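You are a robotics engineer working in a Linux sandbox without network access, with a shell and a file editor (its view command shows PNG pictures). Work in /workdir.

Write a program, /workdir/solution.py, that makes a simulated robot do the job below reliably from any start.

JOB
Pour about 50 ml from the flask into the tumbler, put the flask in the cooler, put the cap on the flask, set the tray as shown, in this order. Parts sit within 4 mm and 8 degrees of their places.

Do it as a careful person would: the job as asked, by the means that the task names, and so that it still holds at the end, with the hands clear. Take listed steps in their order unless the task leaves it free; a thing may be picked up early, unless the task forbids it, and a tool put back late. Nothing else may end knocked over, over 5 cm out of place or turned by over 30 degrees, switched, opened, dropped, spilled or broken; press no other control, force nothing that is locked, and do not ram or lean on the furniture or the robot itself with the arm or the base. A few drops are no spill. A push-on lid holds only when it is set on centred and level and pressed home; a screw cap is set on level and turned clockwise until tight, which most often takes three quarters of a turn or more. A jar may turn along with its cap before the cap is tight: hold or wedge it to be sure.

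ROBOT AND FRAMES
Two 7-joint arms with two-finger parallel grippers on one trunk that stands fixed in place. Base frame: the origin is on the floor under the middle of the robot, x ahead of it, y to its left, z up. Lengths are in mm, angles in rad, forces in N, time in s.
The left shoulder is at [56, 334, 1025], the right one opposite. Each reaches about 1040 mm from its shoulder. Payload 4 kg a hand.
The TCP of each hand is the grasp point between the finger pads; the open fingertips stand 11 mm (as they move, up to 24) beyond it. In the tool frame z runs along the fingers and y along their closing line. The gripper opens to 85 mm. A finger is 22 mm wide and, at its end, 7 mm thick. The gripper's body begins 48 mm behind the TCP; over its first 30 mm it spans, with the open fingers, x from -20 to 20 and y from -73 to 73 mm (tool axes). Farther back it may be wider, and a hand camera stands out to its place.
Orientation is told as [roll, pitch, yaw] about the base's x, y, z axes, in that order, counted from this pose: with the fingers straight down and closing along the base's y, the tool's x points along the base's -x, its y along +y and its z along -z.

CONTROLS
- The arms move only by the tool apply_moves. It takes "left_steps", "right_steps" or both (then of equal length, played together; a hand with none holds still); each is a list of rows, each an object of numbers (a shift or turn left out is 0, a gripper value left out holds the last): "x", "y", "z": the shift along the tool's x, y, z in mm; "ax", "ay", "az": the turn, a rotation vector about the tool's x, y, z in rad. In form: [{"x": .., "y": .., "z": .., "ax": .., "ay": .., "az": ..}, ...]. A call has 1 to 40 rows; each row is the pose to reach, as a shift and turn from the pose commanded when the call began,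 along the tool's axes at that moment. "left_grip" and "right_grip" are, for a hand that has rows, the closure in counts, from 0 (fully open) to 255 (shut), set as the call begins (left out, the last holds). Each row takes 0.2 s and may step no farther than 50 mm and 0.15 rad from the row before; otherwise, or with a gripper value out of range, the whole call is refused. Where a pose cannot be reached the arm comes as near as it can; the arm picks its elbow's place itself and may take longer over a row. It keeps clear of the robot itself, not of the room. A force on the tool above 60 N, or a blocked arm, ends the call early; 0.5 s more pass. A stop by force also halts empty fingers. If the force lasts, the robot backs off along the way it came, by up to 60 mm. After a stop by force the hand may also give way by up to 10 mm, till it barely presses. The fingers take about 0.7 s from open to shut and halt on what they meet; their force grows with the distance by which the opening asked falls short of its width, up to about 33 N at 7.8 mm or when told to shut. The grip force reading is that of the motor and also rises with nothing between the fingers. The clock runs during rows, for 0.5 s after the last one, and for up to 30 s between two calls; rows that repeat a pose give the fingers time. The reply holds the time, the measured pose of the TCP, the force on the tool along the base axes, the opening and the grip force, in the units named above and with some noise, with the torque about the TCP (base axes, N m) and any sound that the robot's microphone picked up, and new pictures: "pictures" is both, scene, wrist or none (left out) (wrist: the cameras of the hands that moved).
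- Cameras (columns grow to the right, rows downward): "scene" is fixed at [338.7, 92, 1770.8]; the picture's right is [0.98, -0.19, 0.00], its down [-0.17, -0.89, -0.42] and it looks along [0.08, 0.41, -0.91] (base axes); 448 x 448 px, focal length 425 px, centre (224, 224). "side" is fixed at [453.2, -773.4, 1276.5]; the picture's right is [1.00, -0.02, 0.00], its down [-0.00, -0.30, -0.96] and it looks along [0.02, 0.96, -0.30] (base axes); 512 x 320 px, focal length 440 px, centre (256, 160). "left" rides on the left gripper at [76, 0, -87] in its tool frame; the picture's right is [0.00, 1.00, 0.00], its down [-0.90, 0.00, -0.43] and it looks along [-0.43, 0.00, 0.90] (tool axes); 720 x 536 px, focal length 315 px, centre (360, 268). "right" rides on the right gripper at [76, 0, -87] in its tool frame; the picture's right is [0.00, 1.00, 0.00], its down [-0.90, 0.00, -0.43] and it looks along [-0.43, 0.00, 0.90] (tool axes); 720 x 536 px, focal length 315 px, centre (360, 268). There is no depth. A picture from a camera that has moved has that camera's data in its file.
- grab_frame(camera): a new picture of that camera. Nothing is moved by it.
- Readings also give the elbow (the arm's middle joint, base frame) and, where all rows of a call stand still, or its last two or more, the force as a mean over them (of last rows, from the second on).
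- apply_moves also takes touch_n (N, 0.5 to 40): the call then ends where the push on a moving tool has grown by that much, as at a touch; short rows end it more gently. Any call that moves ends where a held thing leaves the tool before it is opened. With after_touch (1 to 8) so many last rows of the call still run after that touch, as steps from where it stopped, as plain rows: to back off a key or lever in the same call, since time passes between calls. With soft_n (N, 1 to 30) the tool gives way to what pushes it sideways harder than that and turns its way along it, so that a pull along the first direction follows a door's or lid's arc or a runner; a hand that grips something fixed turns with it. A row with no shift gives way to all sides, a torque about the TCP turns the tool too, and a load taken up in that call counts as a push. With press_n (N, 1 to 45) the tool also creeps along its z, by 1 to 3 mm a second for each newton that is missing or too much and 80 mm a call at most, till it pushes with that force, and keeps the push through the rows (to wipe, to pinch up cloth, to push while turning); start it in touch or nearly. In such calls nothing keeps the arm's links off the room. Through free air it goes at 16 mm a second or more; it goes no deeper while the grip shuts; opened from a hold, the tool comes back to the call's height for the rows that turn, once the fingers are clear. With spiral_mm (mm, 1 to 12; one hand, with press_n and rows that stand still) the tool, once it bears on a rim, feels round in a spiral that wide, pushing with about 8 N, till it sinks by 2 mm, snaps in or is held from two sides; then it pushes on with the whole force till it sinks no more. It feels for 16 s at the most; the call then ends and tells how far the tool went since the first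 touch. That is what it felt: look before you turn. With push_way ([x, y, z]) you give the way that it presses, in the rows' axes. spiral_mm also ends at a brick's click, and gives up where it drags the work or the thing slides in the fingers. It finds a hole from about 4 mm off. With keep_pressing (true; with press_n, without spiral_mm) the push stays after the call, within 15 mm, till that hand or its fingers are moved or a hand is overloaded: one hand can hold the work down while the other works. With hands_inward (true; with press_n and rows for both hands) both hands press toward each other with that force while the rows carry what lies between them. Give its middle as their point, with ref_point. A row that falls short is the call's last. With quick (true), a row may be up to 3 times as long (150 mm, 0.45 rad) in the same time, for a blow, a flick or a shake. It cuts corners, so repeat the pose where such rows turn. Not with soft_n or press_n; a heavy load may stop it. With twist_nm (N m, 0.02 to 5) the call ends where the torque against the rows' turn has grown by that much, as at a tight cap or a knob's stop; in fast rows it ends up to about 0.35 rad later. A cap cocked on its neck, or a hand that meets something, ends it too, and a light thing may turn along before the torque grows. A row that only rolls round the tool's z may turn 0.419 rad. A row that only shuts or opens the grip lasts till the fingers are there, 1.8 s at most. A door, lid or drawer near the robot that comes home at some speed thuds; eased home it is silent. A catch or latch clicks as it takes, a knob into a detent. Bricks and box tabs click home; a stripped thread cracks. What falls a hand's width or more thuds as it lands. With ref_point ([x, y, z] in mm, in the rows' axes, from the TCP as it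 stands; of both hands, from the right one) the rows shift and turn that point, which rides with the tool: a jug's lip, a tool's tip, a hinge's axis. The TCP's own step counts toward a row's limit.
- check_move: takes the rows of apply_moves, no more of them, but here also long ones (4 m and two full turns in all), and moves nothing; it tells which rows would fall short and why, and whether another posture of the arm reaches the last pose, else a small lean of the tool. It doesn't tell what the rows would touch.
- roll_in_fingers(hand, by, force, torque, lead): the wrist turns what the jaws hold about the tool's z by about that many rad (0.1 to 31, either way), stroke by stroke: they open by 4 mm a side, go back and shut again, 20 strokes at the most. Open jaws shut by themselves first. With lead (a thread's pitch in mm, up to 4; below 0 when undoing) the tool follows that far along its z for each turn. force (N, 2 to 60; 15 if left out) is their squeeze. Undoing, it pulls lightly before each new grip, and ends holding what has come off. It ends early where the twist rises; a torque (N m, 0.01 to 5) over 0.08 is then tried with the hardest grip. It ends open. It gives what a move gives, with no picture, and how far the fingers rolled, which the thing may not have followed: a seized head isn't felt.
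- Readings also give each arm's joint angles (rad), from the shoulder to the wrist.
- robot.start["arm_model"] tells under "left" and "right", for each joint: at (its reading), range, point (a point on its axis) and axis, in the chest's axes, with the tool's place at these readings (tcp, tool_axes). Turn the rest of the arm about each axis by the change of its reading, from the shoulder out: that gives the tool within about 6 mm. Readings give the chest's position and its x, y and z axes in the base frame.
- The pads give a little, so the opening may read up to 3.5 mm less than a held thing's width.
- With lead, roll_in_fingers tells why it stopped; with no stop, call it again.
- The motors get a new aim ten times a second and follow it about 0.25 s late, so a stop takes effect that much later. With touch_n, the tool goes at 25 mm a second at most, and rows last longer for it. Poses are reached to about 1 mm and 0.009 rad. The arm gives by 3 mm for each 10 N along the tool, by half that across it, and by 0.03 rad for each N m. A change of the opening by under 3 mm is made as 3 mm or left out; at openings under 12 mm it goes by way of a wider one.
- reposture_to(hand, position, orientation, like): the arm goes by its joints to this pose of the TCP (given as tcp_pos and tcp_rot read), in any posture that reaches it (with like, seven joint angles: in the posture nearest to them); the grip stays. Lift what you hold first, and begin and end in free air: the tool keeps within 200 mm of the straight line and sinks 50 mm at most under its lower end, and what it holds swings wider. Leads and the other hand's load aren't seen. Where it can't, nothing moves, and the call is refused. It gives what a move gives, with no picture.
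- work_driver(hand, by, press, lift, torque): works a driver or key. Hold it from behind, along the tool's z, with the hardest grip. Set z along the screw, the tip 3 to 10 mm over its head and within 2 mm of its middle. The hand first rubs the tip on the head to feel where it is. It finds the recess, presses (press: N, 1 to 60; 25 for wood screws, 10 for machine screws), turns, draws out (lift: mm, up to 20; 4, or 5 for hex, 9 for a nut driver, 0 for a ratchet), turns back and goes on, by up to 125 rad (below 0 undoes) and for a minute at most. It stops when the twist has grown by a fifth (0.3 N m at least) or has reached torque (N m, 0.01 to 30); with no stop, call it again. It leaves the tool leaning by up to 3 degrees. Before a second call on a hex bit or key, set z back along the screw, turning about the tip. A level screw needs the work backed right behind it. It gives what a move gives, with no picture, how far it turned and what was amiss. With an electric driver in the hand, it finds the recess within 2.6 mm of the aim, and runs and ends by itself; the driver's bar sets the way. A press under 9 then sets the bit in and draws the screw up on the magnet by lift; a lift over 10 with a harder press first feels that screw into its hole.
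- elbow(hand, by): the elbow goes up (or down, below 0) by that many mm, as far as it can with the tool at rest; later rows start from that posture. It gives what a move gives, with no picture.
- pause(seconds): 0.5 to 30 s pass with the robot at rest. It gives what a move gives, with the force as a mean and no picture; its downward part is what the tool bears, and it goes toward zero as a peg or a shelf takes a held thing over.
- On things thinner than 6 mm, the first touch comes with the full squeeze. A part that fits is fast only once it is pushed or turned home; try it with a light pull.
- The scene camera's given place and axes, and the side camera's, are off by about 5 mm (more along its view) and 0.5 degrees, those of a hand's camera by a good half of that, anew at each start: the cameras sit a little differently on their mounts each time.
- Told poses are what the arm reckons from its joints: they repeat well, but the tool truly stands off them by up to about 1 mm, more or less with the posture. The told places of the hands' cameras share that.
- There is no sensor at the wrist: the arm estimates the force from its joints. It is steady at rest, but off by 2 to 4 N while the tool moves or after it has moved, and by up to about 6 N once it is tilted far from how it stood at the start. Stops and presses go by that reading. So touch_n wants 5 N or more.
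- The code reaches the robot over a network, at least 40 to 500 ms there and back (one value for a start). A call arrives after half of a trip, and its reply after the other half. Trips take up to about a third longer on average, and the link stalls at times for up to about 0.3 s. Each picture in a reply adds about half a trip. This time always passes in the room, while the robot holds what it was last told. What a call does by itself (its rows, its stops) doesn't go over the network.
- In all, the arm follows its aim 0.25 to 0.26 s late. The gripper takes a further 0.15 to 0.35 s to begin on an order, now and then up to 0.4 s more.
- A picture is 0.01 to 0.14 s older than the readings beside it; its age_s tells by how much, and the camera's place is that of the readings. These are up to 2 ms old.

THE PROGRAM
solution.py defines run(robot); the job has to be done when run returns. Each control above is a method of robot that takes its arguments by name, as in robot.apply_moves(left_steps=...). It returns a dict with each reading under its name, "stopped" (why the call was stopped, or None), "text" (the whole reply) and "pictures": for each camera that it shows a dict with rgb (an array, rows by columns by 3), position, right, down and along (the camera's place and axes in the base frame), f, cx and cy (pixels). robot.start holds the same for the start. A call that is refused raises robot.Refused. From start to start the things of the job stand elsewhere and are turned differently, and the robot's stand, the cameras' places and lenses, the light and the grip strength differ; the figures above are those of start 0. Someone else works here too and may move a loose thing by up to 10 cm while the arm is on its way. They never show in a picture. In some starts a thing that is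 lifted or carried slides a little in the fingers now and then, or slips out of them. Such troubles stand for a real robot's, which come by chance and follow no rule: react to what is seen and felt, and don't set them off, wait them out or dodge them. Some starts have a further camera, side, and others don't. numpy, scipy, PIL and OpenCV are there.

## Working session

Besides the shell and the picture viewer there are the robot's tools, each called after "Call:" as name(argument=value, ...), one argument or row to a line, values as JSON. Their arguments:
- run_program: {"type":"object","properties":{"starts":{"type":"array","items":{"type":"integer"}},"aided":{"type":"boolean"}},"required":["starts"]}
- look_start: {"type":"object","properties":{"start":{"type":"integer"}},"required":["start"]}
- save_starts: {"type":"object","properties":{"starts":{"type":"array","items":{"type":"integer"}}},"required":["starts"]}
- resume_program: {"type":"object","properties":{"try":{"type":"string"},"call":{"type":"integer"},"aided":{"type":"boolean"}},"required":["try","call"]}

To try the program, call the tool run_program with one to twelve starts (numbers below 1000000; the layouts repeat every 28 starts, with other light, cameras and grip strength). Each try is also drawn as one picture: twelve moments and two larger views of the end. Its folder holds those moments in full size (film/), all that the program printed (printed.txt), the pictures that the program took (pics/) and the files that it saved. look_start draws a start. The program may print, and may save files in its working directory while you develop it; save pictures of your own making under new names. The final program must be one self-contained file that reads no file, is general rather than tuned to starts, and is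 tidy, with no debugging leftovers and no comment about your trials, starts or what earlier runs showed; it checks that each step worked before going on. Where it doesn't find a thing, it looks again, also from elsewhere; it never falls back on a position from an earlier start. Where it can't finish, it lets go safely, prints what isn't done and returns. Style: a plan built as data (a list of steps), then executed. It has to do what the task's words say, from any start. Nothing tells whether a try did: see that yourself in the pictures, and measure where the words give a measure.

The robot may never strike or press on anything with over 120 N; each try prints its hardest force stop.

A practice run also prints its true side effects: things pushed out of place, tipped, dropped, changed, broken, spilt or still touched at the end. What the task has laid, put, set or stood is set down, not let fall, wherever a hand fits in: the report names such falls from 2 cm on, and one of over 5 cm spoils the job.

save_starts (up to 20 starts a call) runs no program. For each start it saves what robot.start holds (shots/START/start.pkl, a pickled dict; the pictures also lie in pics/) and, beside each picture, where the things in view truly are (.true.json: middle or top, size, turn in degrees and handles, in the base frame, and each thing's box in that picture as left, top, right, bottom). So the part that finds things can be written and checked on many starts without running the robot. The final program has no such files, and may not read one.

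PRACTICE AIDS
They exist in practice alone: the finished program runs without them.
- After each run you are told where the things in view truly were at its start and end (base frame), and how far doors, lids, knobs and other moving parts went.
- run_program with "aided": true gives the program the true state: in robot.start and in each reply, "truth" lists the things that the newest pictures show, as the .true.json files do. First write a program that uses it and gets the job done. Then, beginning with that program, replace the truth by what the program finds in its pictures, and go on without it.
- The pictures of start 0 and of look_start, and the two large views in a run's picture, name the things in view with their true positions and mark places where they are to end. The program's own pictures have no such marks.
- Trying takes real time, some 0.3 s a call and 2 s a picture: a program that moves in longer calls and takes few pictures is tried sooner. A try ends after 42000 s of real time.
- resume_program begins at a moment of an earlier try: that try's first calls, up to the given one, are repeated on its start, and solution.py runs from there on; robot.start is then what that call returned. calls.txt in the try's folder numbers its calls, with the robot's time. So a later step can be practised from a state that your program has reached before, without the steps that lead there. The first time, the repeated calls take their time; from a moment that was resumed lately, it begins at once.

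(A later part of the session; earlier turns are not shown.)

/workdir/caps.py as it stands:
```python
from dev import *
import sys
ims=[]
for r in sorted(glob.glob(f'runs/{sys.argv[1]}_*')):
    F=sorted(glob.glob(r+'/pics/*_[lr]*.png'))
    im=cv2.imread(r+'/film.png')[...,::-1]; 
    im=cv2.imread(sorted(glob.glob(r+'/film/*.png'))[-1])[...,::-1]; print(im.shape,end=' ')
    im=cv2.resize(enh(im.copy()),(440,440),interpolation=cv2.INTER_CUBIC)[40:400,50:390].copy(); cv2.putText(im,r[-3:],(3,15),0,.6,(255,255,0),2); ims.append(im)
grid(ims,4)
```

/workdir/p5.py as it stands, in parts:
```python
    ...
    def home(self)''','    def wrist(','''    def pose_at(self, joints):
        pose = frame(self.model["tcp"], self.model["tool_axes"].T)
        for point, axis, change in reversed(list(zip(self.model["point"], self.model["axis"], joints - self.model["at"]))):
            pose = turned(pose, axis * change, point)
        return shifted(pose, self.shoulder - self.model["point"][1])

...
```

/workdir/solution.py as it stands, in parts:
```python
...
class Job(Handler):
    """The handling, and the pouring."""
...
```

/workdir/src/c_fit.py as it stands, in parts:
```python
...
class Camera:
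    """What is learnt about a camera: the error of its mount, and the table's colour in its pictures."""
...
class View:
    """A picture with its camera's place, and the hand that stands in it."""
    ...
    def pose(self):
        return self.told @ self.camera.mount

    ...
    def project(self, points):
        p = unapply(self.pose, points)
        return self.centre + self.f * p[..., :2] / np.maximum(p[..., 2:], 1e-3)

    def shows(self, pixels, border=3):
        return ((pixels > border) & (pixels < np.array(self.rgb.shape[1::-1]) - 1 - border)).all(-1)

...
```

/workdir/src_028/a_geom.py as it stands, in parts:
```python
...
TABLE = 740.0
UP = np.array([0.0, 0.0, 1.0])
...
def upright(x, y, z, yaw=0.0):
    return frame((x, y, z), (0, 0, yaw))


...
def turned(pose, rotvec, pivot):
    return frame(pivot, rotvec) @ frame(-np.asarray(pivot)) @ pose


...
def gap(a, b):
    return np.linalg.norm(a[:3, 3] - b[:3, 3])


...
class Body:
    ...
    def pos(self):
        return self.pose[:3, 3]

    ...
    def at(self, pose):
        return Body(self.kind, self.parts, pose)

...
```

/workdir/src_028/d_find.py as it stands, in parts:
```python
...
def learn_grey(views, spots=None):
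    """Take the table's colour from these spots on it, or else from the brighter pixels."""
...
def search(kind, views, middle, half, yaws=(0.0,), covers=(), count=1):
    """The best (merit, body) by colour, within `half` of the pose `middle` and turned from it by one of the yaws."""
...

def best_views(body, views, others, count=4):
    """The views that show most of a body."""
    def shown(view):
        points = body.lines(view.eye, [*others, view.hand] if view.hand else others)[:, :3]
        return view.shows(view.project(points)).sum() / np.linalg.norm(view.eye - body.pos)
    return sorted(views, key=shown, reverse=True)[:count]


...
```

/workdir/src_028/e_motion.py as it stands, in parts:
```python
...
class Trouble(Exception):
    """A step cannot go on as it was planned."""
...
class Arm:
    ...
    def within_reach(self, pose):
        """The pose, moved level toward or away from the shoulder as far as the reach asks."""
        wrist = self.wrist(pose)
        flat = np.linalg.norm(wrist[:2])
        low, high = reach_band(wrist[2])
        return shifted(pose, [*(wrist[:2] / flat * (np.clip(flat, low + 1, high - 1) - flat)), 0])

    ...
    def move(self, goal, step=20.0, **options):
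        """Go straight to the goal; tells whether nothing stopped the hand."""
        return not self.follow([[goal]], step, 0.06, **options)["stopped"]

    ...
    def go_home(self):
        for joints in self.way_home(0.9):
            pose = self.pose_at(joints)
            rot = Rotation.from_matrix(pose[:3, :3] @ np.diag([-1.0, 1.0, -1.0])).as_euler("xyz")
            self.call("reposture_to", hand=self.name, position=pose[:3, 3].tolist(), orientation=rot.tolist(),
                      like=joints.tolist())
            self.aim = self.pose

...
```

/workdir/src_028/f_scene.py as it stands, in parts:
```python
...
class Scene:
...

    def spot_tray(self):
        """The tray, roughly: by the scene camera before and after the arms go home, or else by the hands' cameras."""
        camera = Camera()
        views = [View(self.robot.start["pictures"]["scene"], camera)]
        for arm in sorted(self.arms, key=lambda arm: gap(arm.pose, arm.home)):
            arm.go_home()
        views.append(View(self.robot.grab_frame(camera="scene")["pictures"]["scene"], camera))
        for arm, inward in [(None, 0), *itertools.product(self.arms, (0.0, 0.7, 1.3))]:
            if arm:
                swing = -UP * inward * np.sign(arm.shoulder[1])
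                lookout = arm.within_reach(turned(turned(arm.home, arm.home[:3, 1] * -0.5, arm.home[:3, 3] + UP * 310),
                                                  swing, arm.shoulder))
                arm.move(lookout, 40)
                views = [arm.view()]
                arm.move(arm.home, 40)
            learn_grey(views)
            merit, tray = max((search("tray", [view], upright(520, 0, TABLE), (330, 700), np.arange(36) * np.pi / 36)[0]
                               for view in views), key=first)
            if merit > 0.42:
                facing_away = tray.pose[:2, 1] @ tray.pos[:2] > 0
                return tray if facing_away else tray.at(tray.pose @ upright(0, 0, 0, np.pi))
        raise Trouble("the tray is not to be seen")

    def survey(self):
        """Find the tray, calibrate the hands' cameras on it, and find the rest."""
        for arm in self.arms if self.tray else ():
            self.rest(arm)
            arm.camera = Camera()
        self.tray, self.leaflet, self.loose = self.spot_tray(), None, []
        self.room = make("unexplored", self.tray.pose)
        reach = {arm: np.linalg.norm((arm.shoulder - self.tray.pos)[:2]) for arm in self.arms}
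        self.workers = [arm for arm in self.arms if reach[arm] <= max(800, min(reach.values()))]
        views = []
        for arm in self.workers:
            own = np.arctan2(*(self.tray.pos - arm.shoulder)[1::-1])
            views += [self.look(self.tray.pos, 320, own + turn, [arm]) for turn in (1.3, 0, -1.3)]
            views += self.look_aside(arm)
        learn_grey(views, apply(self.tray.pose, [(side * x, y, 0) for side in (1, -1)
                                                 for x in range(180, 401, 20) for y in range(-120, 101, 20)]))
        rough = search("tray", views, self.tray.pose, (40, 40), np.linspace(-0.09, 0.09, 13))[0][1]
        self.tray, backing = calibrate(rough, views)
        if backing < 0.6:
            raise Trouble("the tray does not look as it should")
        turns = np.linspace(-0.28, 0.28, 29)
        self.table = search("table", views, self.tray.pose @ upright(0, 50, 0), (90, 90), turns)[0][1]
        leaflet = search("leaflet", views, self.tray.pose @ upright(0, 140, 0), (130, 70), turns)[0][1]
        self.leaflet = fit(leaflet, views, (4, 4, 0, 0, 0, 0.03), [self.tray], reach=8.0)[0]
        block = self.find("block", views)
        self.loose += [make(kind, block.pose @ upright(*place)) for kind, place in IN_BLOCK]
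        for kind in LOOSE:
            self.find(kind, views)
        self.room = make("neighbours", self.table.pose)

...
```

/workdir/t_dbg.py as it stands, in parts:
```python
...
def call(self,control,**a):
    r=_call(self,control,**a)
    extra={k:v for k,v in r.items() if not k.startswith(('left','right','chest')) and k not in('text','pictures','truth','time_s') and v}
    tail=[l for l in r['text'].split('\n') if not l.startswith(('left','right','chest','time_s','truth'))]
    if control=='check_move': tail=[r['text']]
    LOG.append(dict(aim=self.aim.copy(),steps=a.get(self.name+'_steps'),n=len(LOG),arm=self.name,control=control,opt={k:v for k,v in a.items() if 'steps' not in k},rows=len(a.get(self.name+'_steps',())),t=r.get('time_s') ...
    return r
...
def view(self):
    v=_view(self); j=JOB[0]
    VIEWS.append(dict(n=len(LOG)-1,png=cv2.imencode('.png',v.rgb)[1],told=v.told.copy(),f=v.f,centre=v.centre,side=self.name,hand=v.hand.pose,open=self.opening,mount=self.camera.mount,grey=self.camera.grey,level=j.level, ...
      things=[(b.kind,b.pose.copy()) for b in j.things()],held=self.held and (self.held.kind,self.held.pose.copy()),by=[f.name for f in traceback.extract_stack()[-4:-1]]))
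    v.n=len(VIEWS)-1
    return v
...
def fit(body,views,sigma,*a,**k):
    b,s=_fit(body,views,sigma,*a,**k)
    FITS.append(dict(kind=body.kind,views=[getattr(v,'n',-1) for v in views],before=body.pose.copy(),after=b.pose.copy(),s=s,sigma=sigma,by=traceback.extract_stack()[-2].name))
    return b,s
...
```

```bash
cd /workdir && cp -r src src_030 && cat ed.py && python - <<'E'
from ed import *
s=open('src/f_scene.py').read()
a=s.index('    def spot_tray(self):'); b=s.index('    def survey(self):')
new='''    def overviews(self):
        """Yield sets of pictures of the room: those of the start, while they are fresh, and then from lookouts."""
        if self.tray is None:
            yield [self.robot.start["pictures"][name] for name in ("scene", "left", "right")]
        for inward, arm in itertools.product((0.6, 0.0, 1.2), self.arms):
            leaning = turned(arm.home, arm.home[:3, 1] * 0.35, arm.home[:3, 3] + UP * arm.length)
            arm.move(arm.within_reach(turned(leaning, -UP * inward * np.sign(arm.shoulder[1]), arm.shoulder)), 40)
            pictures = [arm.call("grab_frame", camera=name)["pictures"][name] for name in ("scene", arm.name)]
            arm.move(arm.home, 40)
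            yield pictures

    def spot_tray(self):
        """Take the arms home, and find the tray roughly."""
        for arm in sorted(self.arms, key=lambda arm: gap(arm.pose, arm.home)):
            arm.go_home()
        for pictures in self.overviews():
            merit, tray = max((rough_tray(View(picture, Camera())) for picture in pictures), key=first)
            if merit > 1.25:
                return tray
        raise Trouble("the tray is not to be seen")

'''
open('src/f_scene.py','w').write(s[:a]+new+s[b:])
s=open('src/d_find.py').read()
a=s.index('def best_views(')
new='''def rough_tray(view):
    """(merit by colour and edges, body) for the likeliest place of the tray in one picture of the room."""
    learn_grey([view])
    merit, tray = search("tray", [view], upright(520, 0, TABLE), (330, 700), np.arange(36) * np.pi / 36)[0]
    if tray.pose[:2, 1] @ tray.pos[:2] < 0:
        tray = tray.at(tray.pose @ upright(0, 0, 0, np.pi))
    tray, backing = fit(tray, [view], (8, 8, 0, 0, 0, 0.05), reach=14.0)
    return (merit + backing) * view.shows(view.project(tray.pos)), tray


'''
open('src/d_find.py','w').write(s[:a]+new+s[a:])
E
cat t_dbg.py t_run.py t_say.py t_pour.py t_survey.py; python caps.py 030
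```

```text
def sub(f,a,b,n=1):
    f='/workdir/src/'+f if '/' not in f and f[1]=='_' and f[0] in 'abcdefghiz' else f
    s=open(f).read(); assert s.count(a)>=1,(f,a); open(f,'w').write(s.replace(a,b,n))
def between(f,a,b,new):
    f='/workdir/src/'+f
    s=open(f).read(); i=s.index(a); j=s.index(b,i) if b else len(s); open(f,'w').write(s[:i]+new+s[j:])

import pickle,sys,traceback,time
np.set_printoptions(precision=1,suppress=True,linewidth=200)
LOG=[]; VIEWS=[]; JOB=[None]
_call=Arm.call
def call(self,control,**a):
    r=_call(self,control,**a)
    extra={k:v for k,v in r.items() if not k.startswith(('left','right','chest')) and k not in('text','pictures','truth','time_s') and v}
    tail=[l for l in r['text'].split('\n') if not l.startswith(('left','right','chest','time_s','truth'))]
    if control=='check_move': tail=[r['text']]
    LOG.append(dict(aim=self.aim.copy(),steps=a.get(self.name+'_steps'),n=len(LOG),arm=self.name,control=control,opt={k:v for k,v in a.items() if 'steps' not in k},rows=len(a.get(self.name+'_steps',())),t=r.get('time_s'),pose=self.pose,open=self.opening,force=self.state[self.name+'_wrist_force'],q=self.joints,extra=extra,tail=tail,truth=r.get('truth'),by=[f.name for f in traceback.extract_stack()[-6:-1]]))
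    return r
Arm.call=call
_view=Arm.view
def view(self):
    v=_view(self); j=JOB[0]
    VIEWS.append(dict(n=len(LOG)-1,png=cv2.imencode('.png',v.rgb)[1],told=v.told.copy(),f=v.f,centre=v.centre,side=self.name,hand=v.hand.pose,open=self.opening,mount=self.camera.mount,grey=self.camera.grey,level=j.level,table=j.table and j.table.pose,
      things=[(b.kind,b.pose.copy()) for b in j.things()],held=self.held and (self.held.kind,self.held.pose.copy()),by=[f.name for f in traceback.extract_stack()[-4:-1]]))
    v.n=len(VIEWS)-1
    return v
Arm.view=view
_fit=fit; FITS=[]
def fit(body,views,sigma,*a,**k):
    b,s=_fit(body,views,sigma,*a,**k)
    FITS.append(dict(kind=body.kind,views=[getattr(v,'n',-1) for v in views],before=body.pose.copy(),after=b.pose.copy(),s=s,sigma=sigma,by=traceback.extract_stack()[-2].name))
    return b,s
def save(): pickle.dump(dict(log=LOG,views=VIEWS,fits=FITS),open('dbg.pkl','wb'))

_tr=dict(ACTIONS)
def _loud(f):
    def g(job,step):
        try: return f(job,step)
        except Trouble: raise
        except Exception: traceback.print_exc(limit=-3,file=sys.stdout); raise
    return g
for _k in _tr: ACTIONS[_k]=_loud(_tr[_k])
_run=run
_init=Job.__init__
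def __init__(self,robot): _init(self,robot); JOB[0]=self
Job.__init__=__init__
_co=carry_out
def carry_out(job,step):
    n=len(LOG); _co(job,step); OUT.append('%s %d'%(step.name[:9],len(LOG)-n)+(' %.1f'%np.linalg.norm((job.seated[step.name].pos-job.place(step)[:3,3])[:2]) if step.name in job.seated else ''))
OUT=[]
def run(robot):
    try: _run(robot)
    finally: save(); print(' | '.join(OUT))
_ins=Handler.inspect
def inspect(self,arm,step):
    n=len(VIEWS); r=_ins(self,arm,step)
    if len(VIEWS)>n+1 or not r:
        F=[f for f in FITS if f['by']=='inspect' and f['views'][0]==n]; b=self.seated[step.name]
        print('  insp',step.name,r,n,['%.2f %.1f %.1f'%(f['s'],np.linalg.norm(b.at(f['after']).middle-b.at(self.place(step)).middle),np.degrees(tilt_of(f['after']))) for f in F])
    return r
Handler.inspect=inspect

_ji=juice_in
def juice_in(t,v):
    m=_ji(t,v); OUT.append('ml%.0f'%m); return m

PLAN[:]=PLAN[:3]
_gf=Job.gauge_flask
def gauge_flask(self):
    l=self.level; n=len(VIEWS); j=_gf(self); OUT.append('level %.0f>%.0f (%d views)'%(l,self.level,len(VIEWS)-n)); return j
Job.gauge_flask=gauge_flask

import pickle
def run(robot):
    state=dict(robot.start); arms=[Arm(robot,state,h) for h in('left','right')]
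    data=[]
    for arm in sorted(arms,key=lambda a:gap(a.pose,a.home)):
        try: arm.unwind()
        except Trouble as e: print(e)
        if abs(arm.joints[2])>.2 or gap(arm.pose,arm.home)>3: print('home',arm.name,np.round(arm.joints,1))
    r=robot.grab_frame(camera='scene'); data.append(dict(name='scene',P=r['pictures']['scene'],truth=r['truth']))
    tr=[t for t in r['truth'] if t['name']=='bamboo drinks tray'][0]
    tray=make('tray',upright(*tr['centre'][:2],740,np.radians(tr['yaw'])))
    bodies=[make('leaflet',tray.pose@upright(0,110,0)),Body('stuff',[Prism(0,185,half=(700,400)),Prism(0,275,half=(200,400),at=(670,100))],tray.pose)]
    via=apply(tray.pose,(0,-150,0))
    def go(arm,goal,name):
        arm.lift_elbow()
        chain=arm.route(arm.aim,goal,arm.bulk(),bodies,via)
        if chain is None: print('no route',name); return
        r=arm.follow(chain,pictures='wrist' if name!='park' else 'none')
        q=arm.joints
        if gap(arm.pose,goal)>2 or r['stopped'] or abs(q[6])>2.7 or abs(q[4])>2. or abs(q[2])>1.1: print(arm.name,name,round(gap(arm.pose,goal),1),r['stopped'],np.round(q,1))
        if name!='park': data.append(dict(name=name,side=arm.name,P=r['pictures'][arm.name],truth=r.get('truth'),st={k:v for k,v in state.items() if k.startswith(('left','right'))}))
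    def look(arm,spot,dist,heading,name):
        for c,p in arm.vantages(spot,dist,heading):
            if clearance([p],arm.bulk(),bodies)>=14: return go(arm,p,name)
    work=[a for a in arms if np.linalg.norm((a.shoulder-tray.pos)[:2])<800]
    ahead=yaw_of(tray.pose)+np.pi/2
    for arm in work:
        d=tray.pos-arm.shoulder; b=np.arctan2(d[1],d[0])
        for k,turn in enumerate((1.3,0,-1.3)): look(arm,tray.pos,320,b+turn,f'tray{k}')
        for side in (1,-1):
            spot=apply(tray.pose,(side*300,0,0))
            if arm is min(work,key=lambda a:np.linalg.norm(a.shoulder-spot)):
                for k,(x,y,turn) in enumerate(((300,-50,.6),(320,130,-.6))):
                    look(arm,apply(tray.pose,(side*x,y,0)),360,ahead+side*turn,f'side{side}_{k}')
        go(arm,arm.home,'park')
    pickle.dump(data,open('data.pkl','wb'))
(400, 640, 3) (400, 640, 3) (400, 640, 3) (400, 640, 3) (400, 640, 3) (400, 640, 3) (400, 640, 3) (400, 640, 3) (400, 640, 3) (400, 640, 3) (400, 640, 3) (400, 640, 3) 
```

View /workdir/tmp/v.png

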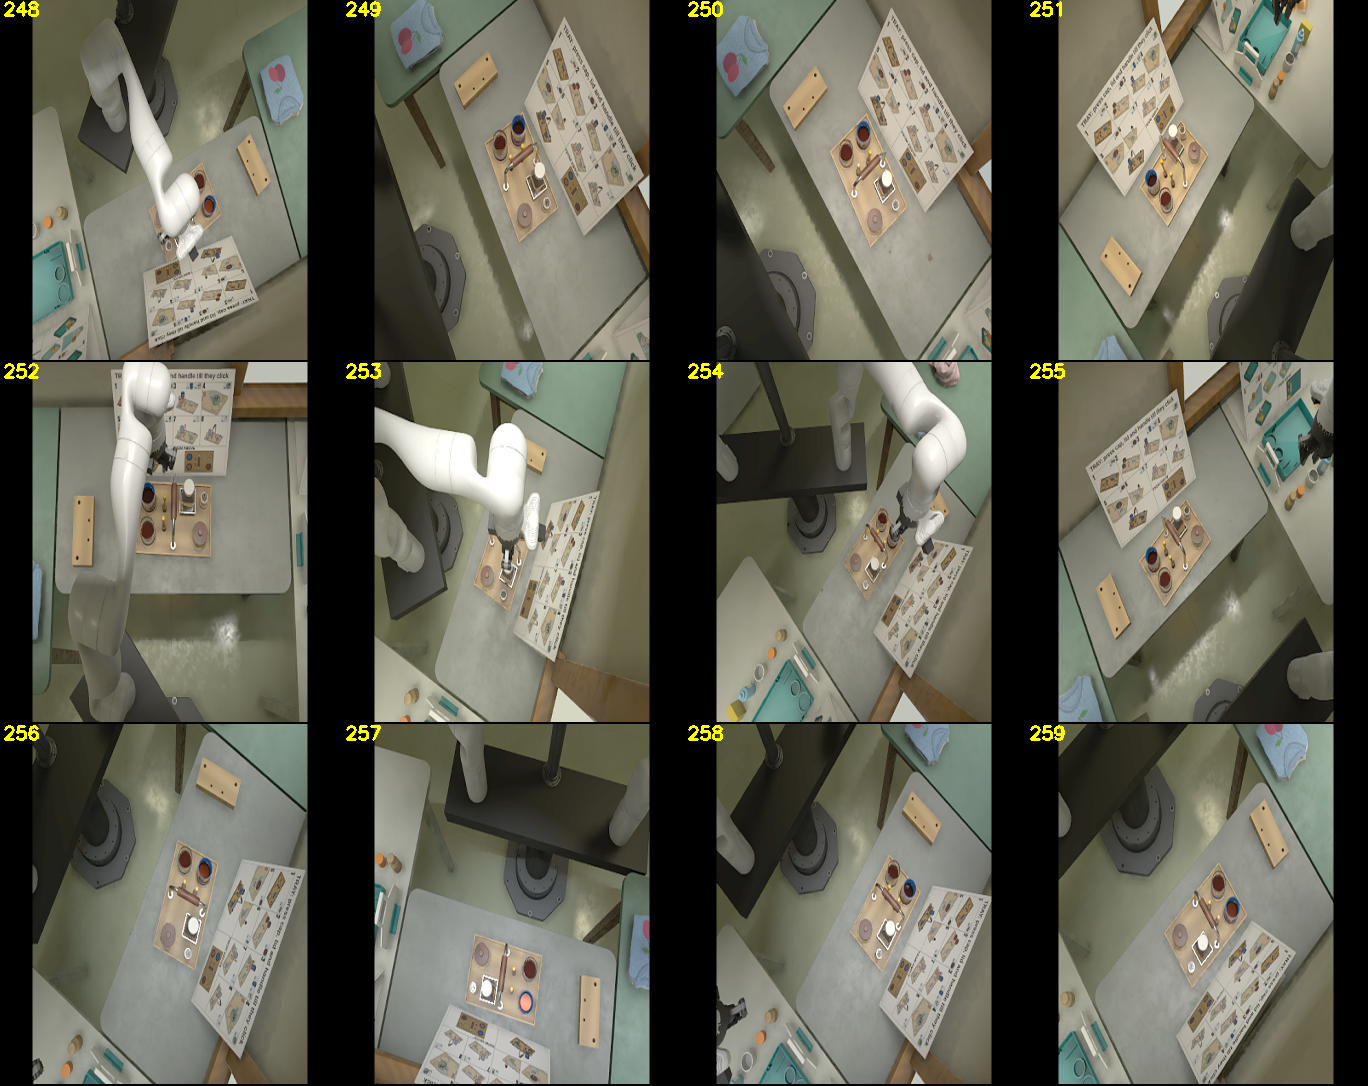

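```bash
cd /workdir && cat > t_look.py <<'E'

def run(robot):
    job=Job(robot)
    t=[t for t in robot.start['truth'] if t['name']=='bamboo drinks tray']
    t=np.array(t[0]['centre'][:2])
    for arm in sorted(job.arms, key=lambda arm: gap(arm.pose, arm.home)): arm.go_home()
    for pictures in job.overviews():
        R=[rough_tray(View(p,Camera())) for p in pictures]
        print(' '.join('%.2f/%.0f'%(m,np.linalg.norm(b.pos[:2]-t)) for m,b in R), [round(gap(a.pose,a.home)) for a in job.arms])
E
cat src/*.py t_look.py > solution.py
```

```text
(no output)
```

Call:
run_program(
  starts=[248,252,250],
  aided=true,
)

```text
start 248: the program ran to its end; ended at 96 s after 28 calls; force stops 0; side effects: none; picture: runs/031_start248/film.png
truly, at the start (base frame, mm): flask middle [143.0, -615.0, 809.0], turned -40.0 degrees; tumbler middle [398.0, -805.0, 774.0], turned 139.0 degrees; cooler top [479.0, -528.0, 748.0], turned 54.0 degrees; bamboo drinks tray middle [478.0, -463.0, 760.0], turned -126.0 degrees; wooden saucer middle [591.0, -224.0, 748.0], turned -41.0 degrees; wooden saucer middle [655.0, -336.0, 748.0], turned -158.0 degrees; blue tea cup middle [793.0, -435.0, 774.0], turned -166.0 degrees; drink stirrer middle [686.0, -207.0, 799.0], turned -123.0 degrees; drink stirrer middle [726.0, -233.0, 799.0], turned -123.0 degrees; smoked plum pot middle [323.0, -629.0, 758.0], turned -102.0 degrees; toothpick pot middle [127.0, -712.0, 769.0], turned -163.0 degrees; wooden pot lid middle [277.0, -739.0, 755.0], turned -62.0 degrees; carrying handle middle [728.0, -187.0, 833.0], turned -123.0 degrees; leaflet middle [614.0, -657.0, 873.0], turned -136.0 degrees; folded blue t-shirt middle [757.0, 71.0, 770.0], turned -134.0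 degrees; drilled block middle [718.0, -202.0, 756.0], turned -33.0 degrees
truly, at the end (base frame, mm): flask middle [143.0, -615.0, 809.0], turned -40.0 degrees; tumbler middle [398.0, -805.0, 774.0], turned 139.0 degrees; cooler top [479.0, -528.0, 748.0], turned 54.0 degrees; bamboo drinks tray middle [478.0, -463.0, 760.0], turned -126.0 degrees; wooden saucer middle [591.0, -224.0, 748.0], turned -41.0 degrees; wooden saucer middle [655.0, -336.0, 748.0], turned -158.0 degrees; blue tea cup middle [793.0, -435.0, 774.0], turned -166.0 degrees; drink stirrer middle [686.0, -207.0, 799.0], turned -123.0 degrees; drink stirrer middle [726.0, -233.0, 799.0], turned -123.0 degrees; smoked plum pot middle [323.0, -629.0, 758.0], turned -102.0 degrees; toothpick pot middle [127.0, -712.0, 769.0], turned -163.0 degrees; wooden pot lid middle [277.0, -739.0, 755.0], turned -62.0 degrees; carrying handle middle [728.0, -187.0, 833.0], turned -123.0 degrees; leaflet middle [614.0, -657.0, 873.0], turned -136.0 degrees; cap middle [247.0, -582.0, 748.0], turned -60.0 degrees
0.99/15 0.00/2 1.59/2 [1, 0]
0.75/15 0.13/1164 [2, 0]
1.40/15 1.19/1 [1, 1]
0.74/15 0.00/373 [1, 1]
0.70/15 1.41/1 [1, 1]
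0.73/15 1.48/9 [3, 1]
1.39/15 0.34/332 [2, 3]

start 252: the program ran to its end; ended at 94 s after 27 calls; force stops 0; side effects: none; picture: runs/031_start252/film.png
truly, at the start (base frame, mm): flask middle [547.0, 230.0, 809.0], turned 73.0 degrees; tumbler middle [662.0, 232.0, 774.0], turned -140.0 degrees; cooler top [548.0, 475.0, 748.0], turned 133.0 degrees; bamboo drinks tray middle [483.0, 486.0, 760.0], turned -47.0 degrees; wooden saucer middle [249.0, 579.0, 748.0], turned 128.0 degrees; wooden saucer middle [309.0, 650.0, 748.0], turned 89.0 degrees; blue tea cup middle [444.0, 840.0, 774.0], turned 106.0 degrees; drink stirrer middle [214.0, 678.0, 799.0], turned -45.0 degrees; drink stirrer middle [248.0, 711.0, 799.0], turned -45.0 degrees; smoked plum pot middle [615.0, 304.0, 758.0], turned 141.0 degrees; toothpick pot middle [739.0, 219.0, 769.0], turned 117.0 degrees; wooden pot lid middle [814.0, 419.0, 755.0], turned -99.0 degrees; carrying handle middle [203.0, 723.0, 833.0], turned -45.0 degrees; leaflet middle [628.0, 635.0, 873.0], turned -45.0 degrees; cap middle [477.0, 299.0, 748.0], turned -175.0 degrees; drilled block middle [216.0, 710.0, 756.0], turned 45.0 degrees
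truly, at the end (base frame, mm): flask middle [547.0, 230.0, 809.0], turned 73.0 degrees; tumbler middle [662.0, 232.0, 774.0], turned -140.0 degrees; cooler top [548.0, 475.0, 748.0], turned 133.0 degrees; bamboo drinks tray middle [483.0, 486.0, 760.0], turned -47.0 degrees; wooden saucer middle [249.0, 579.0, 748.0], turned 128.0 degrees; wooden saucer middle [309.0, 650.0, 748.0], turned 89.0 degrees; blue tea cup middle [444.0, 840.0, 774.0], turned 106.0 degrees; drink stirrer middle [214.0, 678.0, 799.0], turned -45.0 degrees; drink stirrer middle [248.0, 711.0, 799.0], turned -45.0 degrees; smoked plum pot middle [615.0, 304.0, 758.0], turned 141.0 degrees; toothpick pot middle [739.0, 219.0, 769.0], turned 117.0 degrees; wooden pot lid middle [814.0, 419.0, 755.0], turned -99.0 degrees; carrying handle middle [203.0, 723.0, 833.0], turned -45.0 degrees; leaflet middle [628.0, 635.0, 873.0], turned -45.0 degrees; cap middle [477.0, 299.0, 748.0], turned -175.0 degrees
0.90/25 1.50/4 1.50/3 [1, 0]
1.35/14 1.00/4 [1, 0]
1.50/14 0.19/617 [1, 1]
1.50/14 1.41/2 [0, 0]
1.50/14 0.00/457 [0, 0]
1.58/14 0.00/268 [1, 0]
1.50/14 1.44/2 [1, 1]

start 250: the program ran to its end; ended at 100 s after 27 calls; force stops 0; side effects: none; picture: runs/031_start250/film.png
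truly, at the start (base frame, mm): flask middle [504.0, -339.0, 809.0], turned -100.0 degrees; tumbler middle [515.0, -247.0, 774.0], turned -86.0 degrees; cooler top [661.0, -103.0, 748.0], turned 84.0 degrees; bamboo drinks tray middle [627.0, -47.0, 760.0], turned -96.0 degrees; wooden saucer middle [624.0, 169.0, 748.0], turned -58.0 degrees; wooden saucer middle [789.0, 253.0, 748.0], turned 52.0 degrees; blue tea cup middle [646.0, 371.0, 774.0], turned 123.0 degrees; drink stirrer middle [541.0, 256.0, 799.0], turned -90.0 degrees; drink stirrer middle [589.0, 255.0, 799.0], turned -90.0 degrees; smoked plum pot middle [673.0, -276.0, 758.0], turned -112.0 degrees; toothpick pot middle [833.0, -323.0, 769.0], turned -142.0 degrees; wooden pot lid middle [590.0, -412.0, 755.0], turned -4.0 degrees; carrying handle middle [565.0, 296.0, 833.0], turned -90.0 degrees; drilled block middle [565.0, 278.0, 756.0], turned 0.0 degrees
truly, at the end (base frame, mm): flask middle [504.0, -339.0, 809.0], turned -100.0 degrees; tumbler middle [515.0, -247.0, 774.0], turned -86.0 degrees; cooler top [661.0, -103.0, 748.0], turned 84.0 degrees; bamboo drinks tray middle [627.0, -47.0, 760.0], turned -96.0 degrees; wooden saucer middle [624.0, 169.0, 748.0], turned -58.0 degrees; wooden saucer middle [789.0, 253.0, 748.0], turned 52.0 degrees; blue tea cup middle [646.0, 371.0, 774.0], turned 123.0 degrees; drink stirrer middle [541.0, 256.0, 799.0], turned -90.0 degrees; drink stirrer middle [589.0, 255.0, 799.0], turned -90.0 degrees; smoked plum pot middle [673.0, -276.0, 758.0], turned -112.0 degrees; toothpick pot middle [833.0, -323.0, 769.0], turned -142.0 degrees; wooden pot lid middle [590.0, -412.0, 755.0], turned -4.0 degrees; carrying handle middle [565.0, 296.0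, 833.0], turned -90.0 degrees; handle divider middle [560.0, -545.0, 809.0], turned -90.0 degrees; scrubbing brush middle [415.0, -570.0, 779.0], turned -90.0 degrees; folded blue t-shirt middle [435.0, 536.0, 770.0], turned -89.0 degrees
1.52/5 1.44/8 1.43/2 [1, 1]
1.52/5 1.61/4 [0, 0]
1.52/5 1.57/3 [1, 1]
1.51/5 0.35/446 [0, 1]
1.51/5 1.30/5 [0, 1]
1.46/5 1.49/5 [1, 1]
1.51/5 1.59/1 [0, 2]
```

```bash
cd /workdir && cat src/g_job.py
```

```text
# ---------------------------------------------------------------- handling the things

class Put(NamedTuple):
    """A thing goes to `at` on the tray, on an earlier step's thing or on the table.

    It passes a rim that high with that much play. One that then stands `proud` of its place is pressed home.
    """
    name: str
    kind: str
    on: str
    at: tuple
    rim: float
    play: float
    proud: float = 0.0

    @property
    def approach(self):
        """How high above its place the thing arrives; on the way to the table it clears whatever is low."""
        return 85.0 if self.on == "table" else self.rim + SLIDE + 6


class Grip(NamedTuple):
    """How a kind of thing is held: its width, and how high above its foot the fingertips are.

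    One that lies on its side is held by one of its pinches, each a height and a width.
    The hand arrives higher by `hover` where a taller thing stands in the same block.
    """
    width: float
    tip: float
    pinches: tuple = ()
    leans: tuple = (0.0, 0.2, 0.35, 0.5, 0.7, 0.9, 1.1)
    rolls: tuple = (0.0,)
    faces: int = 0
    hover: float = 0.0


GRIPS = {"flask": Grip(50.0, 56.5, (), (0.785, 0.65, 0.92), faces=4),
         "cap": Grip(36.8, 4.0, ((11, 36.8), (6, 36.8))),
         "saucer": Grip(57.4, 7.0, ((12, 57.4), (5, 57.4))),
         "cup": Grip(53.5, 48.0),
         "tumbler": Grip(53.2, 48.0),
         "pot": Grip(57.0, 14.0, ((26, 57.0),)),
         "lid": Grip(17.2, 15.0, ((25, 17.2), (10, 57.2))),
         "picks": Grip(27.0, 20.0, ((30, 27.0),)),
         "stirrer": Grip(12.2, 87.0, ((97, 12.2), (72, 6.5), (55, 6.5)), hover=65.0),
         "handle": Grip(20.6, 154.0, ((165, 20.6),), (0.0, 0.2, 0.35), (-0.3, 0.3), 2)}
# Where a thing is tried while it lands on its seat's rim, in units of the seat's play.
PROBES = [side * radius * np.array([np.cos(a), np.sin(a), 0])
          for radius, count in ((0, 1), (1.1, 3), (0, 1), (2.2, 4), (3.4, 1), (0, 1))
          for a in np.arange(count) * np.pi / count for side in (1, -1)]
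# How far a held thing may have slid down unseen.
SLIDE = 15.0
# For a thing that sits well: the least support of its lines, and how far it may seem to stand aside and to lean.
LEEWAY = {"picks": (0.55, 3.5, 0.1), "stirrer": (0.3, 7.0, 0.15), "flask": (0.3, 7.0, 0.15)}


def headroom(body):
    """How far the hand has to back off from its grasp to be clear of the thing."""
    return body.height - GRIPS[body.kind].tip + 14


def fits(held, opening):
    """Whether shut fingers stand as far apart as they do on that thing."""
    return abs(opening - held.span + 1.5) < min(4, held.span / 2)


def headings(kind, pose):
    faces = GRIPS[kind].faces
    return yaw_of(pose) + np.pi / 2 + np.arange(faces or 24) * 2 * np.pi / (faces or 24)


def grasp_pose(kind, pose, heading, lean, roll):
    grip, base = GRIPS[kind], pose @ upright(0, 0, 0, -yaw_of(pose))
    if kind == "handle":
        hand = base @ hand_pose((0, 0, 165), heading, 0.0, roll) @ frame(rot=(0, lean, 0))
        return hand @ frame((0, 0, 165 - grip.tip - fingertip(grip.width)))
    height = grip.tip + fingertip(grip.width) * np.cos(lean) + 11 * np.sin(lean)
    return base @ hand_pose((0, 0, height), heading, lean)


def grasps(body):
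    """Yield (cost, width, poses of the hand) for the ways to hold a thing: from its top, or across it as it lies."""
    grip, tilt = GRIPS[body.kind], tilt_of(body.pose)
    for lean, roll in itertools.product(grip.leans, grip.rolls) if tilt < 1.0 else ():
        yield (1.2 * abs(lean - grip.leans[0]), grip.width,
               [grasp_pose(body.kind, body.pose, heading, lean, roll) for heading in headings(body.kind, body.pose)])
    axis = body.pose[:3, 1 if body.kind == "handle" else 2]
    along = np.arctan2(axis[1], axis[0])
    sides = [[along], [along + np.pi]] if axis[2] > -0.98 else [headings(body.kind, body.pose)]
    for (height, width), inset, lean, roll, side in itertools.product(
            grip.pinches if tilt > 0.3 else (), (9, 6, 3.5, 2.2), np.arange(-5, 6) * 0.17, (0, 0.2, -0.2), sides):
        pinch = apply(body.pose, (0, 0, height))
        back = frame((np.sign(lean) * (11 - inset), 0, inset - fingertip(width)))
        yield ((9 - inset) / 6 + abs(roll) + abs(width - grip.width) / 10, width,
               [turned(hand_pose(pinch, heading, lean), axis * roll, pinch) @ back for heading in side])


def gripped(body, hand, width):
    """The body in the tool frame, once the pads have centred it and lie flat on it."""
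    pose = inverse(hand) @ (upright(*body.pos, heading_of(hand)) if body.kind == "flask" else body.pose)
    pinch = apply(pose, (0, 0, GRIPS[body.kind].tip + 11))
    if body.kind == "handle":
        pose = turned(pose, np.cross(pose[:3, 1], unit(pose[:3, 1] * (1, 0, 1))), pinch)
    return Body(body.kind, body.parts, shifted(pose, (0, -pinch[1], 0)), width)


def seating_pose(held, place, heading):
    """The hand's pose, about that way round, that stands the held thing upright on the place."""
    yaw = heading - heading_of(inverse(held.pose))
    faces = GRIPS[held.kind].faces
    if faces:
        yaw = yaw_of(place) + np.round((yaw - yaw_of(place)) * faces / (2 * np.pi)) * 2 * np.pi / faces
    return upright(*place[:3, 3], yaw) @ inverse(held.pose)


def hidden_share(points, pose, bodies):
    """How much of the points the bodies hide from the hand's camera."""
    return np.any([body.hides(points, apply(pose, CAMERA), 2.0) for body in bodies], axis=0).mean()


class Handler(Scene):
    """Picking up, setting down and pressing home."""

    def ranked(self, arm, options, points, obstacles, sights):
        """Yield the options, each a list of poses, as (cost, poses): least strain, crowding and hiding first."""
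        waiting = sorted(((max(map(arm.strain, poses)) + 0.1 * abs(arm.twist(poses[0])), poses) for poses in options),
                         key=first)
        costed = []
        for effort, poses in [option for option in waiting if option[0] < np.inf] + [(99.0, None)]:
            costed.sort(key=first)
            while costed and costed[0][0] <= effort:
                yield costed.pop(0)
            if poses and clearance(poses, points, ()) > 0.5:
                shaft = [raised(poses[0], height) for height in range(50, 180, 25)]
                cost = effort + crowding(poses + shaft, points, obstacles)
                if cost < np.inf:
                    costed.append((cost + 2 * sum(hidden_share(sights, pose, obstacles) for pose in poses[:2]), poses))

    def cheapest(self, *arguments):
        return next(self.ranked(*arguments), (np.inf, None))

    def plan_seating(self, arm, held, step, *without):
        place = self.place(step)
        poses = (seating_pose(held, place, heading) for heading in headings(held.kind, place))
        options = [[raised(pose, step.rim + 5), pose, raised(pose, step.approach + 14)] for pose in poses]
        return self.cheapest(arm, options, arm.bulk(held.span + 8), self.obstacles(*without),
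                             apply(raised(place, step.rim + 3), held.skin(20.0)))

    def plan_laying(self, arm, held, spots, *without):
        """The cost of the best way to lay the held thing down on one of the spots, and the hand's poses.

        It goes on its side; a flat one goes nearer to upright if it can, from where it settles on its foot.
        """
        for least, most in [(0.0, 1.0), (1.4, 1.6)] if held.height < 40 else [(1.4, 1.6)]:
            options = []
            for heading, lean in itertools.product(np.arange(12) * np.pi / 6, np.arange(-0.8, 1.1, 0.14)):
                body = held.at(hand_pose((0, 0, 0), heading, lean) @ held.pose)
                if least <= tilt_of(body.pose) < most:
                    foot = (*body.middle[:2], apply(body.pose, body.skin())[:, 2].min())
                    options += [[hand_pose(spot - foot + UP * up, heading, lean) for up in (0, 60)] for spot in spots]
            cost, poses = self.cheapest(arm, options, arm.bulk(held.span + 8), self.obstacles(*without), spots)
            if poses:
                return cost + least, poses
        return np.inf, None

    def plan_grasp(self, body, later_cost):
        """The arm, width, grasp and pose above it that best suit both the taking and what follows, if any."""
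        rise, best = headroom(body) + GRIPS[body.kind].hover * stands(body), (np.inf, None)
        for (cost, width, poses), arm in itertools.product(sorted(grasps(body), key=first), self.workers):
            if cost < best[0]:
                points = arm.bulk(width + 12)
                options = [[pose, raised(pose, rise), raised(pose, rise / 2)] for pose in poses]
                options = [way for way in options if stands(body) or clearance(way, points, [body], table=False) > 1]
                taking, poses = self.cheapest(arm, options, points, self.obstacles(body),
                                              apply(body.pose, body.skin(20.0)))
                cost += taking
            if cost < best[0]:
                best = min(best, (cost + later_cost(arm, gripped(body, poses[0], width)), (arm, width, *poses[:2])),
                           key=first)
        return best[1]

    def check_hold(self, arm):
        if not fits(arm.held, arm.opening):
            raise Trouble(f"the {arm.held.kind} is not in the fingers")

    def watch(self, arm, over_tray=False):
        """A picture, and by it where the held thing sits in the fingers now."""
        self.check_hold(arm)
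        view = arm.view()
        hand = view.hand.pose
        body = arm.held.at(hand @ arm.held.pose)
        if over_tray:
            self.refit_tray(view, body)
        tip = GRIPS[body.kind].tip
        pinch = apply(body.pose, (0, 0, min(tip + 15, (tip + body.height) / 2)))
        across = unit(np.cross(hand[:3, 1], body.pose[:3, 2]))
        axes = np.c_[across, np.cross(body.pose[:3, 2], across), body.pose[:3, 2]]
        if body.kind == "flask":
            body = track_flask(body, view, axes, pinch)
        else:
            body = track(body, view, axes, pinch, hand @ arm.taken, arm.doubt)
        arm.held.pose = inverse(hand) @ body.pose
        return view

    def take(self, kind, later_cost):
        """Pick up the loose thing of that kind that is nearest to the tray; gives the arm."""
        for attempt in range(5):
            body, least = self.nearest(kind), 0.38 - 0.05 * attempt
            plan = self.plan_grasp(body, functools.partial(later_cost, body))
            if not plan:
                raise Trouble(f"no hand can get at the {kind}")
            (arm, width, grasp, above), planned = plan, body.pose
            self.go(arm, above, width + 12, [grasp])
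            if not self.confirm(body, [arm.view()], 8.0, least):
                self.find_again(body)
            elif gap(planned, body.pose) < 4:
                grasp = body.pose @ inverse(planned) @ grasp
                arm.move(raised(grasp, above[2, 3] - grasp[2, 3]))
                if arm.move(grasp, 5.0, touch_n=8) and self.close_on(arm, body, width, least):
                    return arm
                arm.rise(above[2, 3] - arm.aim[2, 3])
                if not stands(body):
                    self.find_again(body)
        raise Trouble(f"the {kind} could not be grasped")

    def close_on(self, arm, body, width, least):
        """Grip the thing if it is still between the fingers, and lift it clear."""
        expected = body.pose
        seen = body.kind == "flask" or self.confirm(body, [arm.view()], least=least)
        if not seen or gap(expected, body.pose) >= 3:
            return False
        held = gripped(body, arm.pose, width)
        arm.grip(0.0)
        if not fits(held, arm.opening):
            arm.grip(width + 12)
            return False
        self.loose.remove(body)
        arm.held, arm.taken, arm.pickup, arm.doubt = held, held.pose, arm.pose, 1.0 if stands(body) else 2.5
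        self.source = body.pose if stands(body) else self.source
        low = clearance([raised(body.pose, 18)], body.skin(), self.things()) > 8
        arm.rise(18 if low else 45, 8.0)
        self.watch(arm)
        return True

    def place(self, step):
        base = {"tray": self.tray, "table": self.table, **self.seated}[step.on]
        return upright(*base.pos, yaw_of(base.pose)) @ upright(*step.at)

    def standing_off(self, arm, step):
        """How far the held thing's foot is above its place."""
        return apply(arm.pose, arm.held.pos)[2] - self.place(step)[2, 3]

    def seat(self, arm, step):
        """Lower the held thing into its seat; where it lands on the rim, look again and try a little aside."""
        poses = self.plan_seating(arm, arm.held, step)[1]
        if poses is None:
            raise Trouble(f"the {step.kind} cannot be brought to its place")
        heading = heading_of(poses[0])

        def over(height, probe=(0, 0, 0)):
            aside = apply(upright(0, 0, 0, heading), probe) * step.play
            return raised(seating_pose(arm.held, shifted(self.place(step), aside), heading), height)

        self.go(arm, over(step.approach), then=[over(0)])
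        self.watch(arm, step.on != "table")
        arm.move(over(self.standing_off(arm, step)), 5.0)
        if not arm.move(over(step.rim + 4), 3.0, touch_n=6):
            arm.rise(5, 5.0)
        highest = step.rim
        well_in = 0.7 * min(step.rim, 27) if step.rim > 10 and not step.proud else 0.0
        for probe in PROBES:
            self.watch(arm, step.on != "table")
            arm.move(over(self.standing_off(arm, step), probe), 5.0)
            arm.state["sounds"] = ""
            arm.move(over(-8.0, probe), 1.5, touch_n=6)
            height = self.standing_off(arm, step)
            if height > step.proud + 2 and not -4 < height - highest < 2:
                arm.move(over(-8.0, probe), 1.5, touch_n=11)
            self.watch(arm)
            height = self.standing_off(arm, step)
            highest = np.clip(height, highest, step.rim + 8)
            if height < max(highest - step.rim + min(step.proud + 3, (step.proud + step.rim) / 2), well_in):
                return
            arm.rise(max(highest - height, min(step.rim, SLIDE)) + 3, 5.0)
        raise Trouble(f"the {step.kind} does not go into its seat")

    def release(self, arm):
        """Let go and rise clear; gives the thing as it was left."""
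        held, arm.held = arm.held, None
        body = held.at(arm.pose @ held.pose)
        arm.grip(held.span + 8)
        away = UP if abs(arm.aim[2, 1]) < 0.5 else -arm.aim[:3, 2]
        arm.move(shifted(arm.aim, away * headroom(body)))
        return body

    def fetch(self, step):
        """The arm that holds the step's thing, after picking it up if need be."""
        def later_cost(body, arm, held):
            return self.plan_seating(arm, held, step, body)[0]

        if self.holder():
            return self.holder()
        body = self.nearest(step.kind)
        if tilt_of(body.pose) > 1.0 and not self.plan_grasp(body, functools.partial(later_cost, body)):
            self.lay_anew(body)
        return self.take(step.kind, later_cost)

    def lay_anew(self, body):
        """Lay a thing on its side on a free spot; for one that is upside down or so hemmed in that no hold suits."""
        spots = np.array([spot[:3, 3] for _, spot in sorted(self.free_spots(body), key=first)[:24:4]])
        arm = self.take(body.kind, lambda body, arm, held: self.plan_laying(arm, held, spots, body)[0])
        poses = self.plan_laying(arm, arm.held, spots)[1]
        if poses is None:
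            raise Trouble(f"the {body.kind} cannot be turned")
        self.go(arm, poses[1], then=poses[:1])
        arm.move(raised(poses[0], 10), 8.0)
        arm.move(raised(poses[0], -12), 1.5, touch_n=6)
        body = self.release(arm)
        arm.rise(45)
        self.find_fallen(body.kind, body.middle)

    def put(self, step):
        if step.name not in self.seated:
            arm = self.fetch(step)
            self.seat(arm, step)
            body = self.release(arm)
            self.seated[step.name] = body.at(upright(*self.place(step)[:3, 3] + UP * step.proud, yaw_of(body.pose)))
        body = self.seated[step.name]
        arm = min(self.workers, key=lambda arm: gap(arm.pose, body.pose))
        if not (self.press(arm, step) if step.proud else self.inspect(arm, step)):
            self.loose.append(self.seated.pop(step.name))
            raise Trouble(f"the {step.kind} does not sit in its place")

    def inspect(self, arm, step):
        """Whether the step's thing sits straight in its place; if one picture cannot tell, two more are taken."""
        body, views = self.seated[step.name], [arm.view()]
        least, limit, lean = LEEWAY.get(body.kind, (0.55, 3.5, 0.055))
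        self.refit_tray(views[0])
        for turns in ((), (0.9, -0.9)):
            views += [self.look(body.middle, 230, self.ahead + turn, slant=0.6) for turn in turns]
            self.confirm(body, views, least=min(least, 0.5))
            found, backing = fit(body, views, (2.5, 2.5, 1.5, 0.08, 0.08, 0), self.things(body),
                                 pivot=body.middle, reach=6.0)
            if backing > least:
                break
        off = np.linalg.norm(found.middle - body.at(self.place(step)).middle)
        if backing > least and off < limit and tilt_of(found.pose) < lean:
            return True
        body.pose = found.pose
        return False

    def set_aside(self, kind, pose):
        """Stand a thing of that kind at a pose off the tray."""
        at = inverse(self.table.pose) @ pose
        step = Put("", kind, "table", (*at[:3, 3], yaw_of(at)), 27 if kind in ("stirrer", "handle") else 6, 0.8)
        arm = self.fetch(step)
        self.seat(arm, step)
        body = self.release(arm)
        self.loose.append(body.at(upright(*body.pos, yaw_of(body.pose))))

    def lay_back(self, arm):
        """Lower the held thing to where it was taken, as it lay there, and let go."""
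        self.go(arm, raised(arm.pickup, 45), then=[arm.pickup])
        arm.move(raised(arm.pickup, -3), 3.0, touch_n=6)
        arm.shunned.append(arm.pickup)
        self.loose.append(self.release(arm))

    def free_spots(self, body):
        """(cost, pose) for the spots on the table where the body would stand clear of the other things."""
        spots = [self.table.pose @ upright(x, y, 0) for x in range(-400, 401, 25) for y in range(-175, 131, 25)]
        rooms = [clearance([raised(spot, 3)], body.skin(), self.things(body), 40, False) for spot in spots]
        return [(1 - room / 40 + gap(spot, body.pose) / 1000, spot) for room, spot in zip(rooms, spots) if room > 15]

    def press(self, arm, step):
        """Press the thing down with the tips of the shut fingers, harder each time; tells whether it snapped home.

        A thing that is not met at its height lies askew or elsewhere, and is not pressed.
        """
        body = self.seated[step.name]
        top = apply(body.pose, (0, 0, body.height))
        for lean in (0.0, 0.15, 0.3, 0.45, 0.6):
            tip = frame((10 if lean else 0, 0, -fingertip(0)))
            options = [[hand_pose(top + UP * height, heading, lean) @ tip for height in (0, 12)]
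                       for heading in heading_of(arm.pose) + np.arange(24) * np.pi / 12]
            cost, poses = self.cheapest(arm, options, arm.bulk(0), self.obstacles(body), top[None])
            if cost < 0.7 + lean:
                break
        if poses is None:
            raise Trouble(f"the {step.kind} cannot be pressed")
        arm.grip(0.0)
        self.go(arm, poses[1], then=poses[:1])
        met = not arm.move(raised(poses[0], -14), 2.0, touch_n=6) and -7 < arm.pose[2, 3] - poses[0][2, 3] < 2
        for force in (15, 25, 35, 45) if met else ():
            arm.play([arm.aim] * 8, press_n=force, push_way=(-UP @ arm.aim[:3, :3]).tolist())
            if "snap" in arm.state["sounds"] or gap(arm.pose, poses[0]) > 11:
                break
        arm.rise(40, 10.0)
        arm.grip(60.0)
        home = "snap" in arm.state["sounds"]
        if home:
            body.pose[2, 3] = self.place(step)[2, 3]
        return home

    def empty_hand(self):
        """Stand a held thing where it stood or on a free spot, or else lay it back; find one that has slipped out."""
        arm = self.holder()
        free = [] if arm.held.kind in dict(IN_BLOCK) else sorted(self.free_spots(arm.held.at(self.source)), key=first)
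        for spot in [self.source, self.source] + [spot for _, spot in free[:12:3]]:
            if not fits(arm.held, arm.opening):
                lost, arm.held = arm.held, None
                arm.grip(0.0)
                arm.rise(60)
                return self.find_fallen(lost.kind, arm.pose[:3, 3])
            with contextlib.suppress(Trouble):
                self.set_aside(arm.held.kind, spot)
            if not arm.held:
                return None
        return self.lay_back(arm)

    def recover(self):
        """After a trouble: empty the hand, and see where everything is now."""
        if self.holder():
            self.empty_hand()
        self.review()

    def withdraw(self):
        """Stand down what is held, and take the empty hands away."""
            if self.holder():
                self.empty_hand()
        for arm in self.arms:
            if arm.held:
                print(f"The {arm.held.kind} stays in the {arm.name} hand: it could not be stood down safely.")
            elif gap(arm.pose, arm.home) > 20:
                    self.rest(arm)
```

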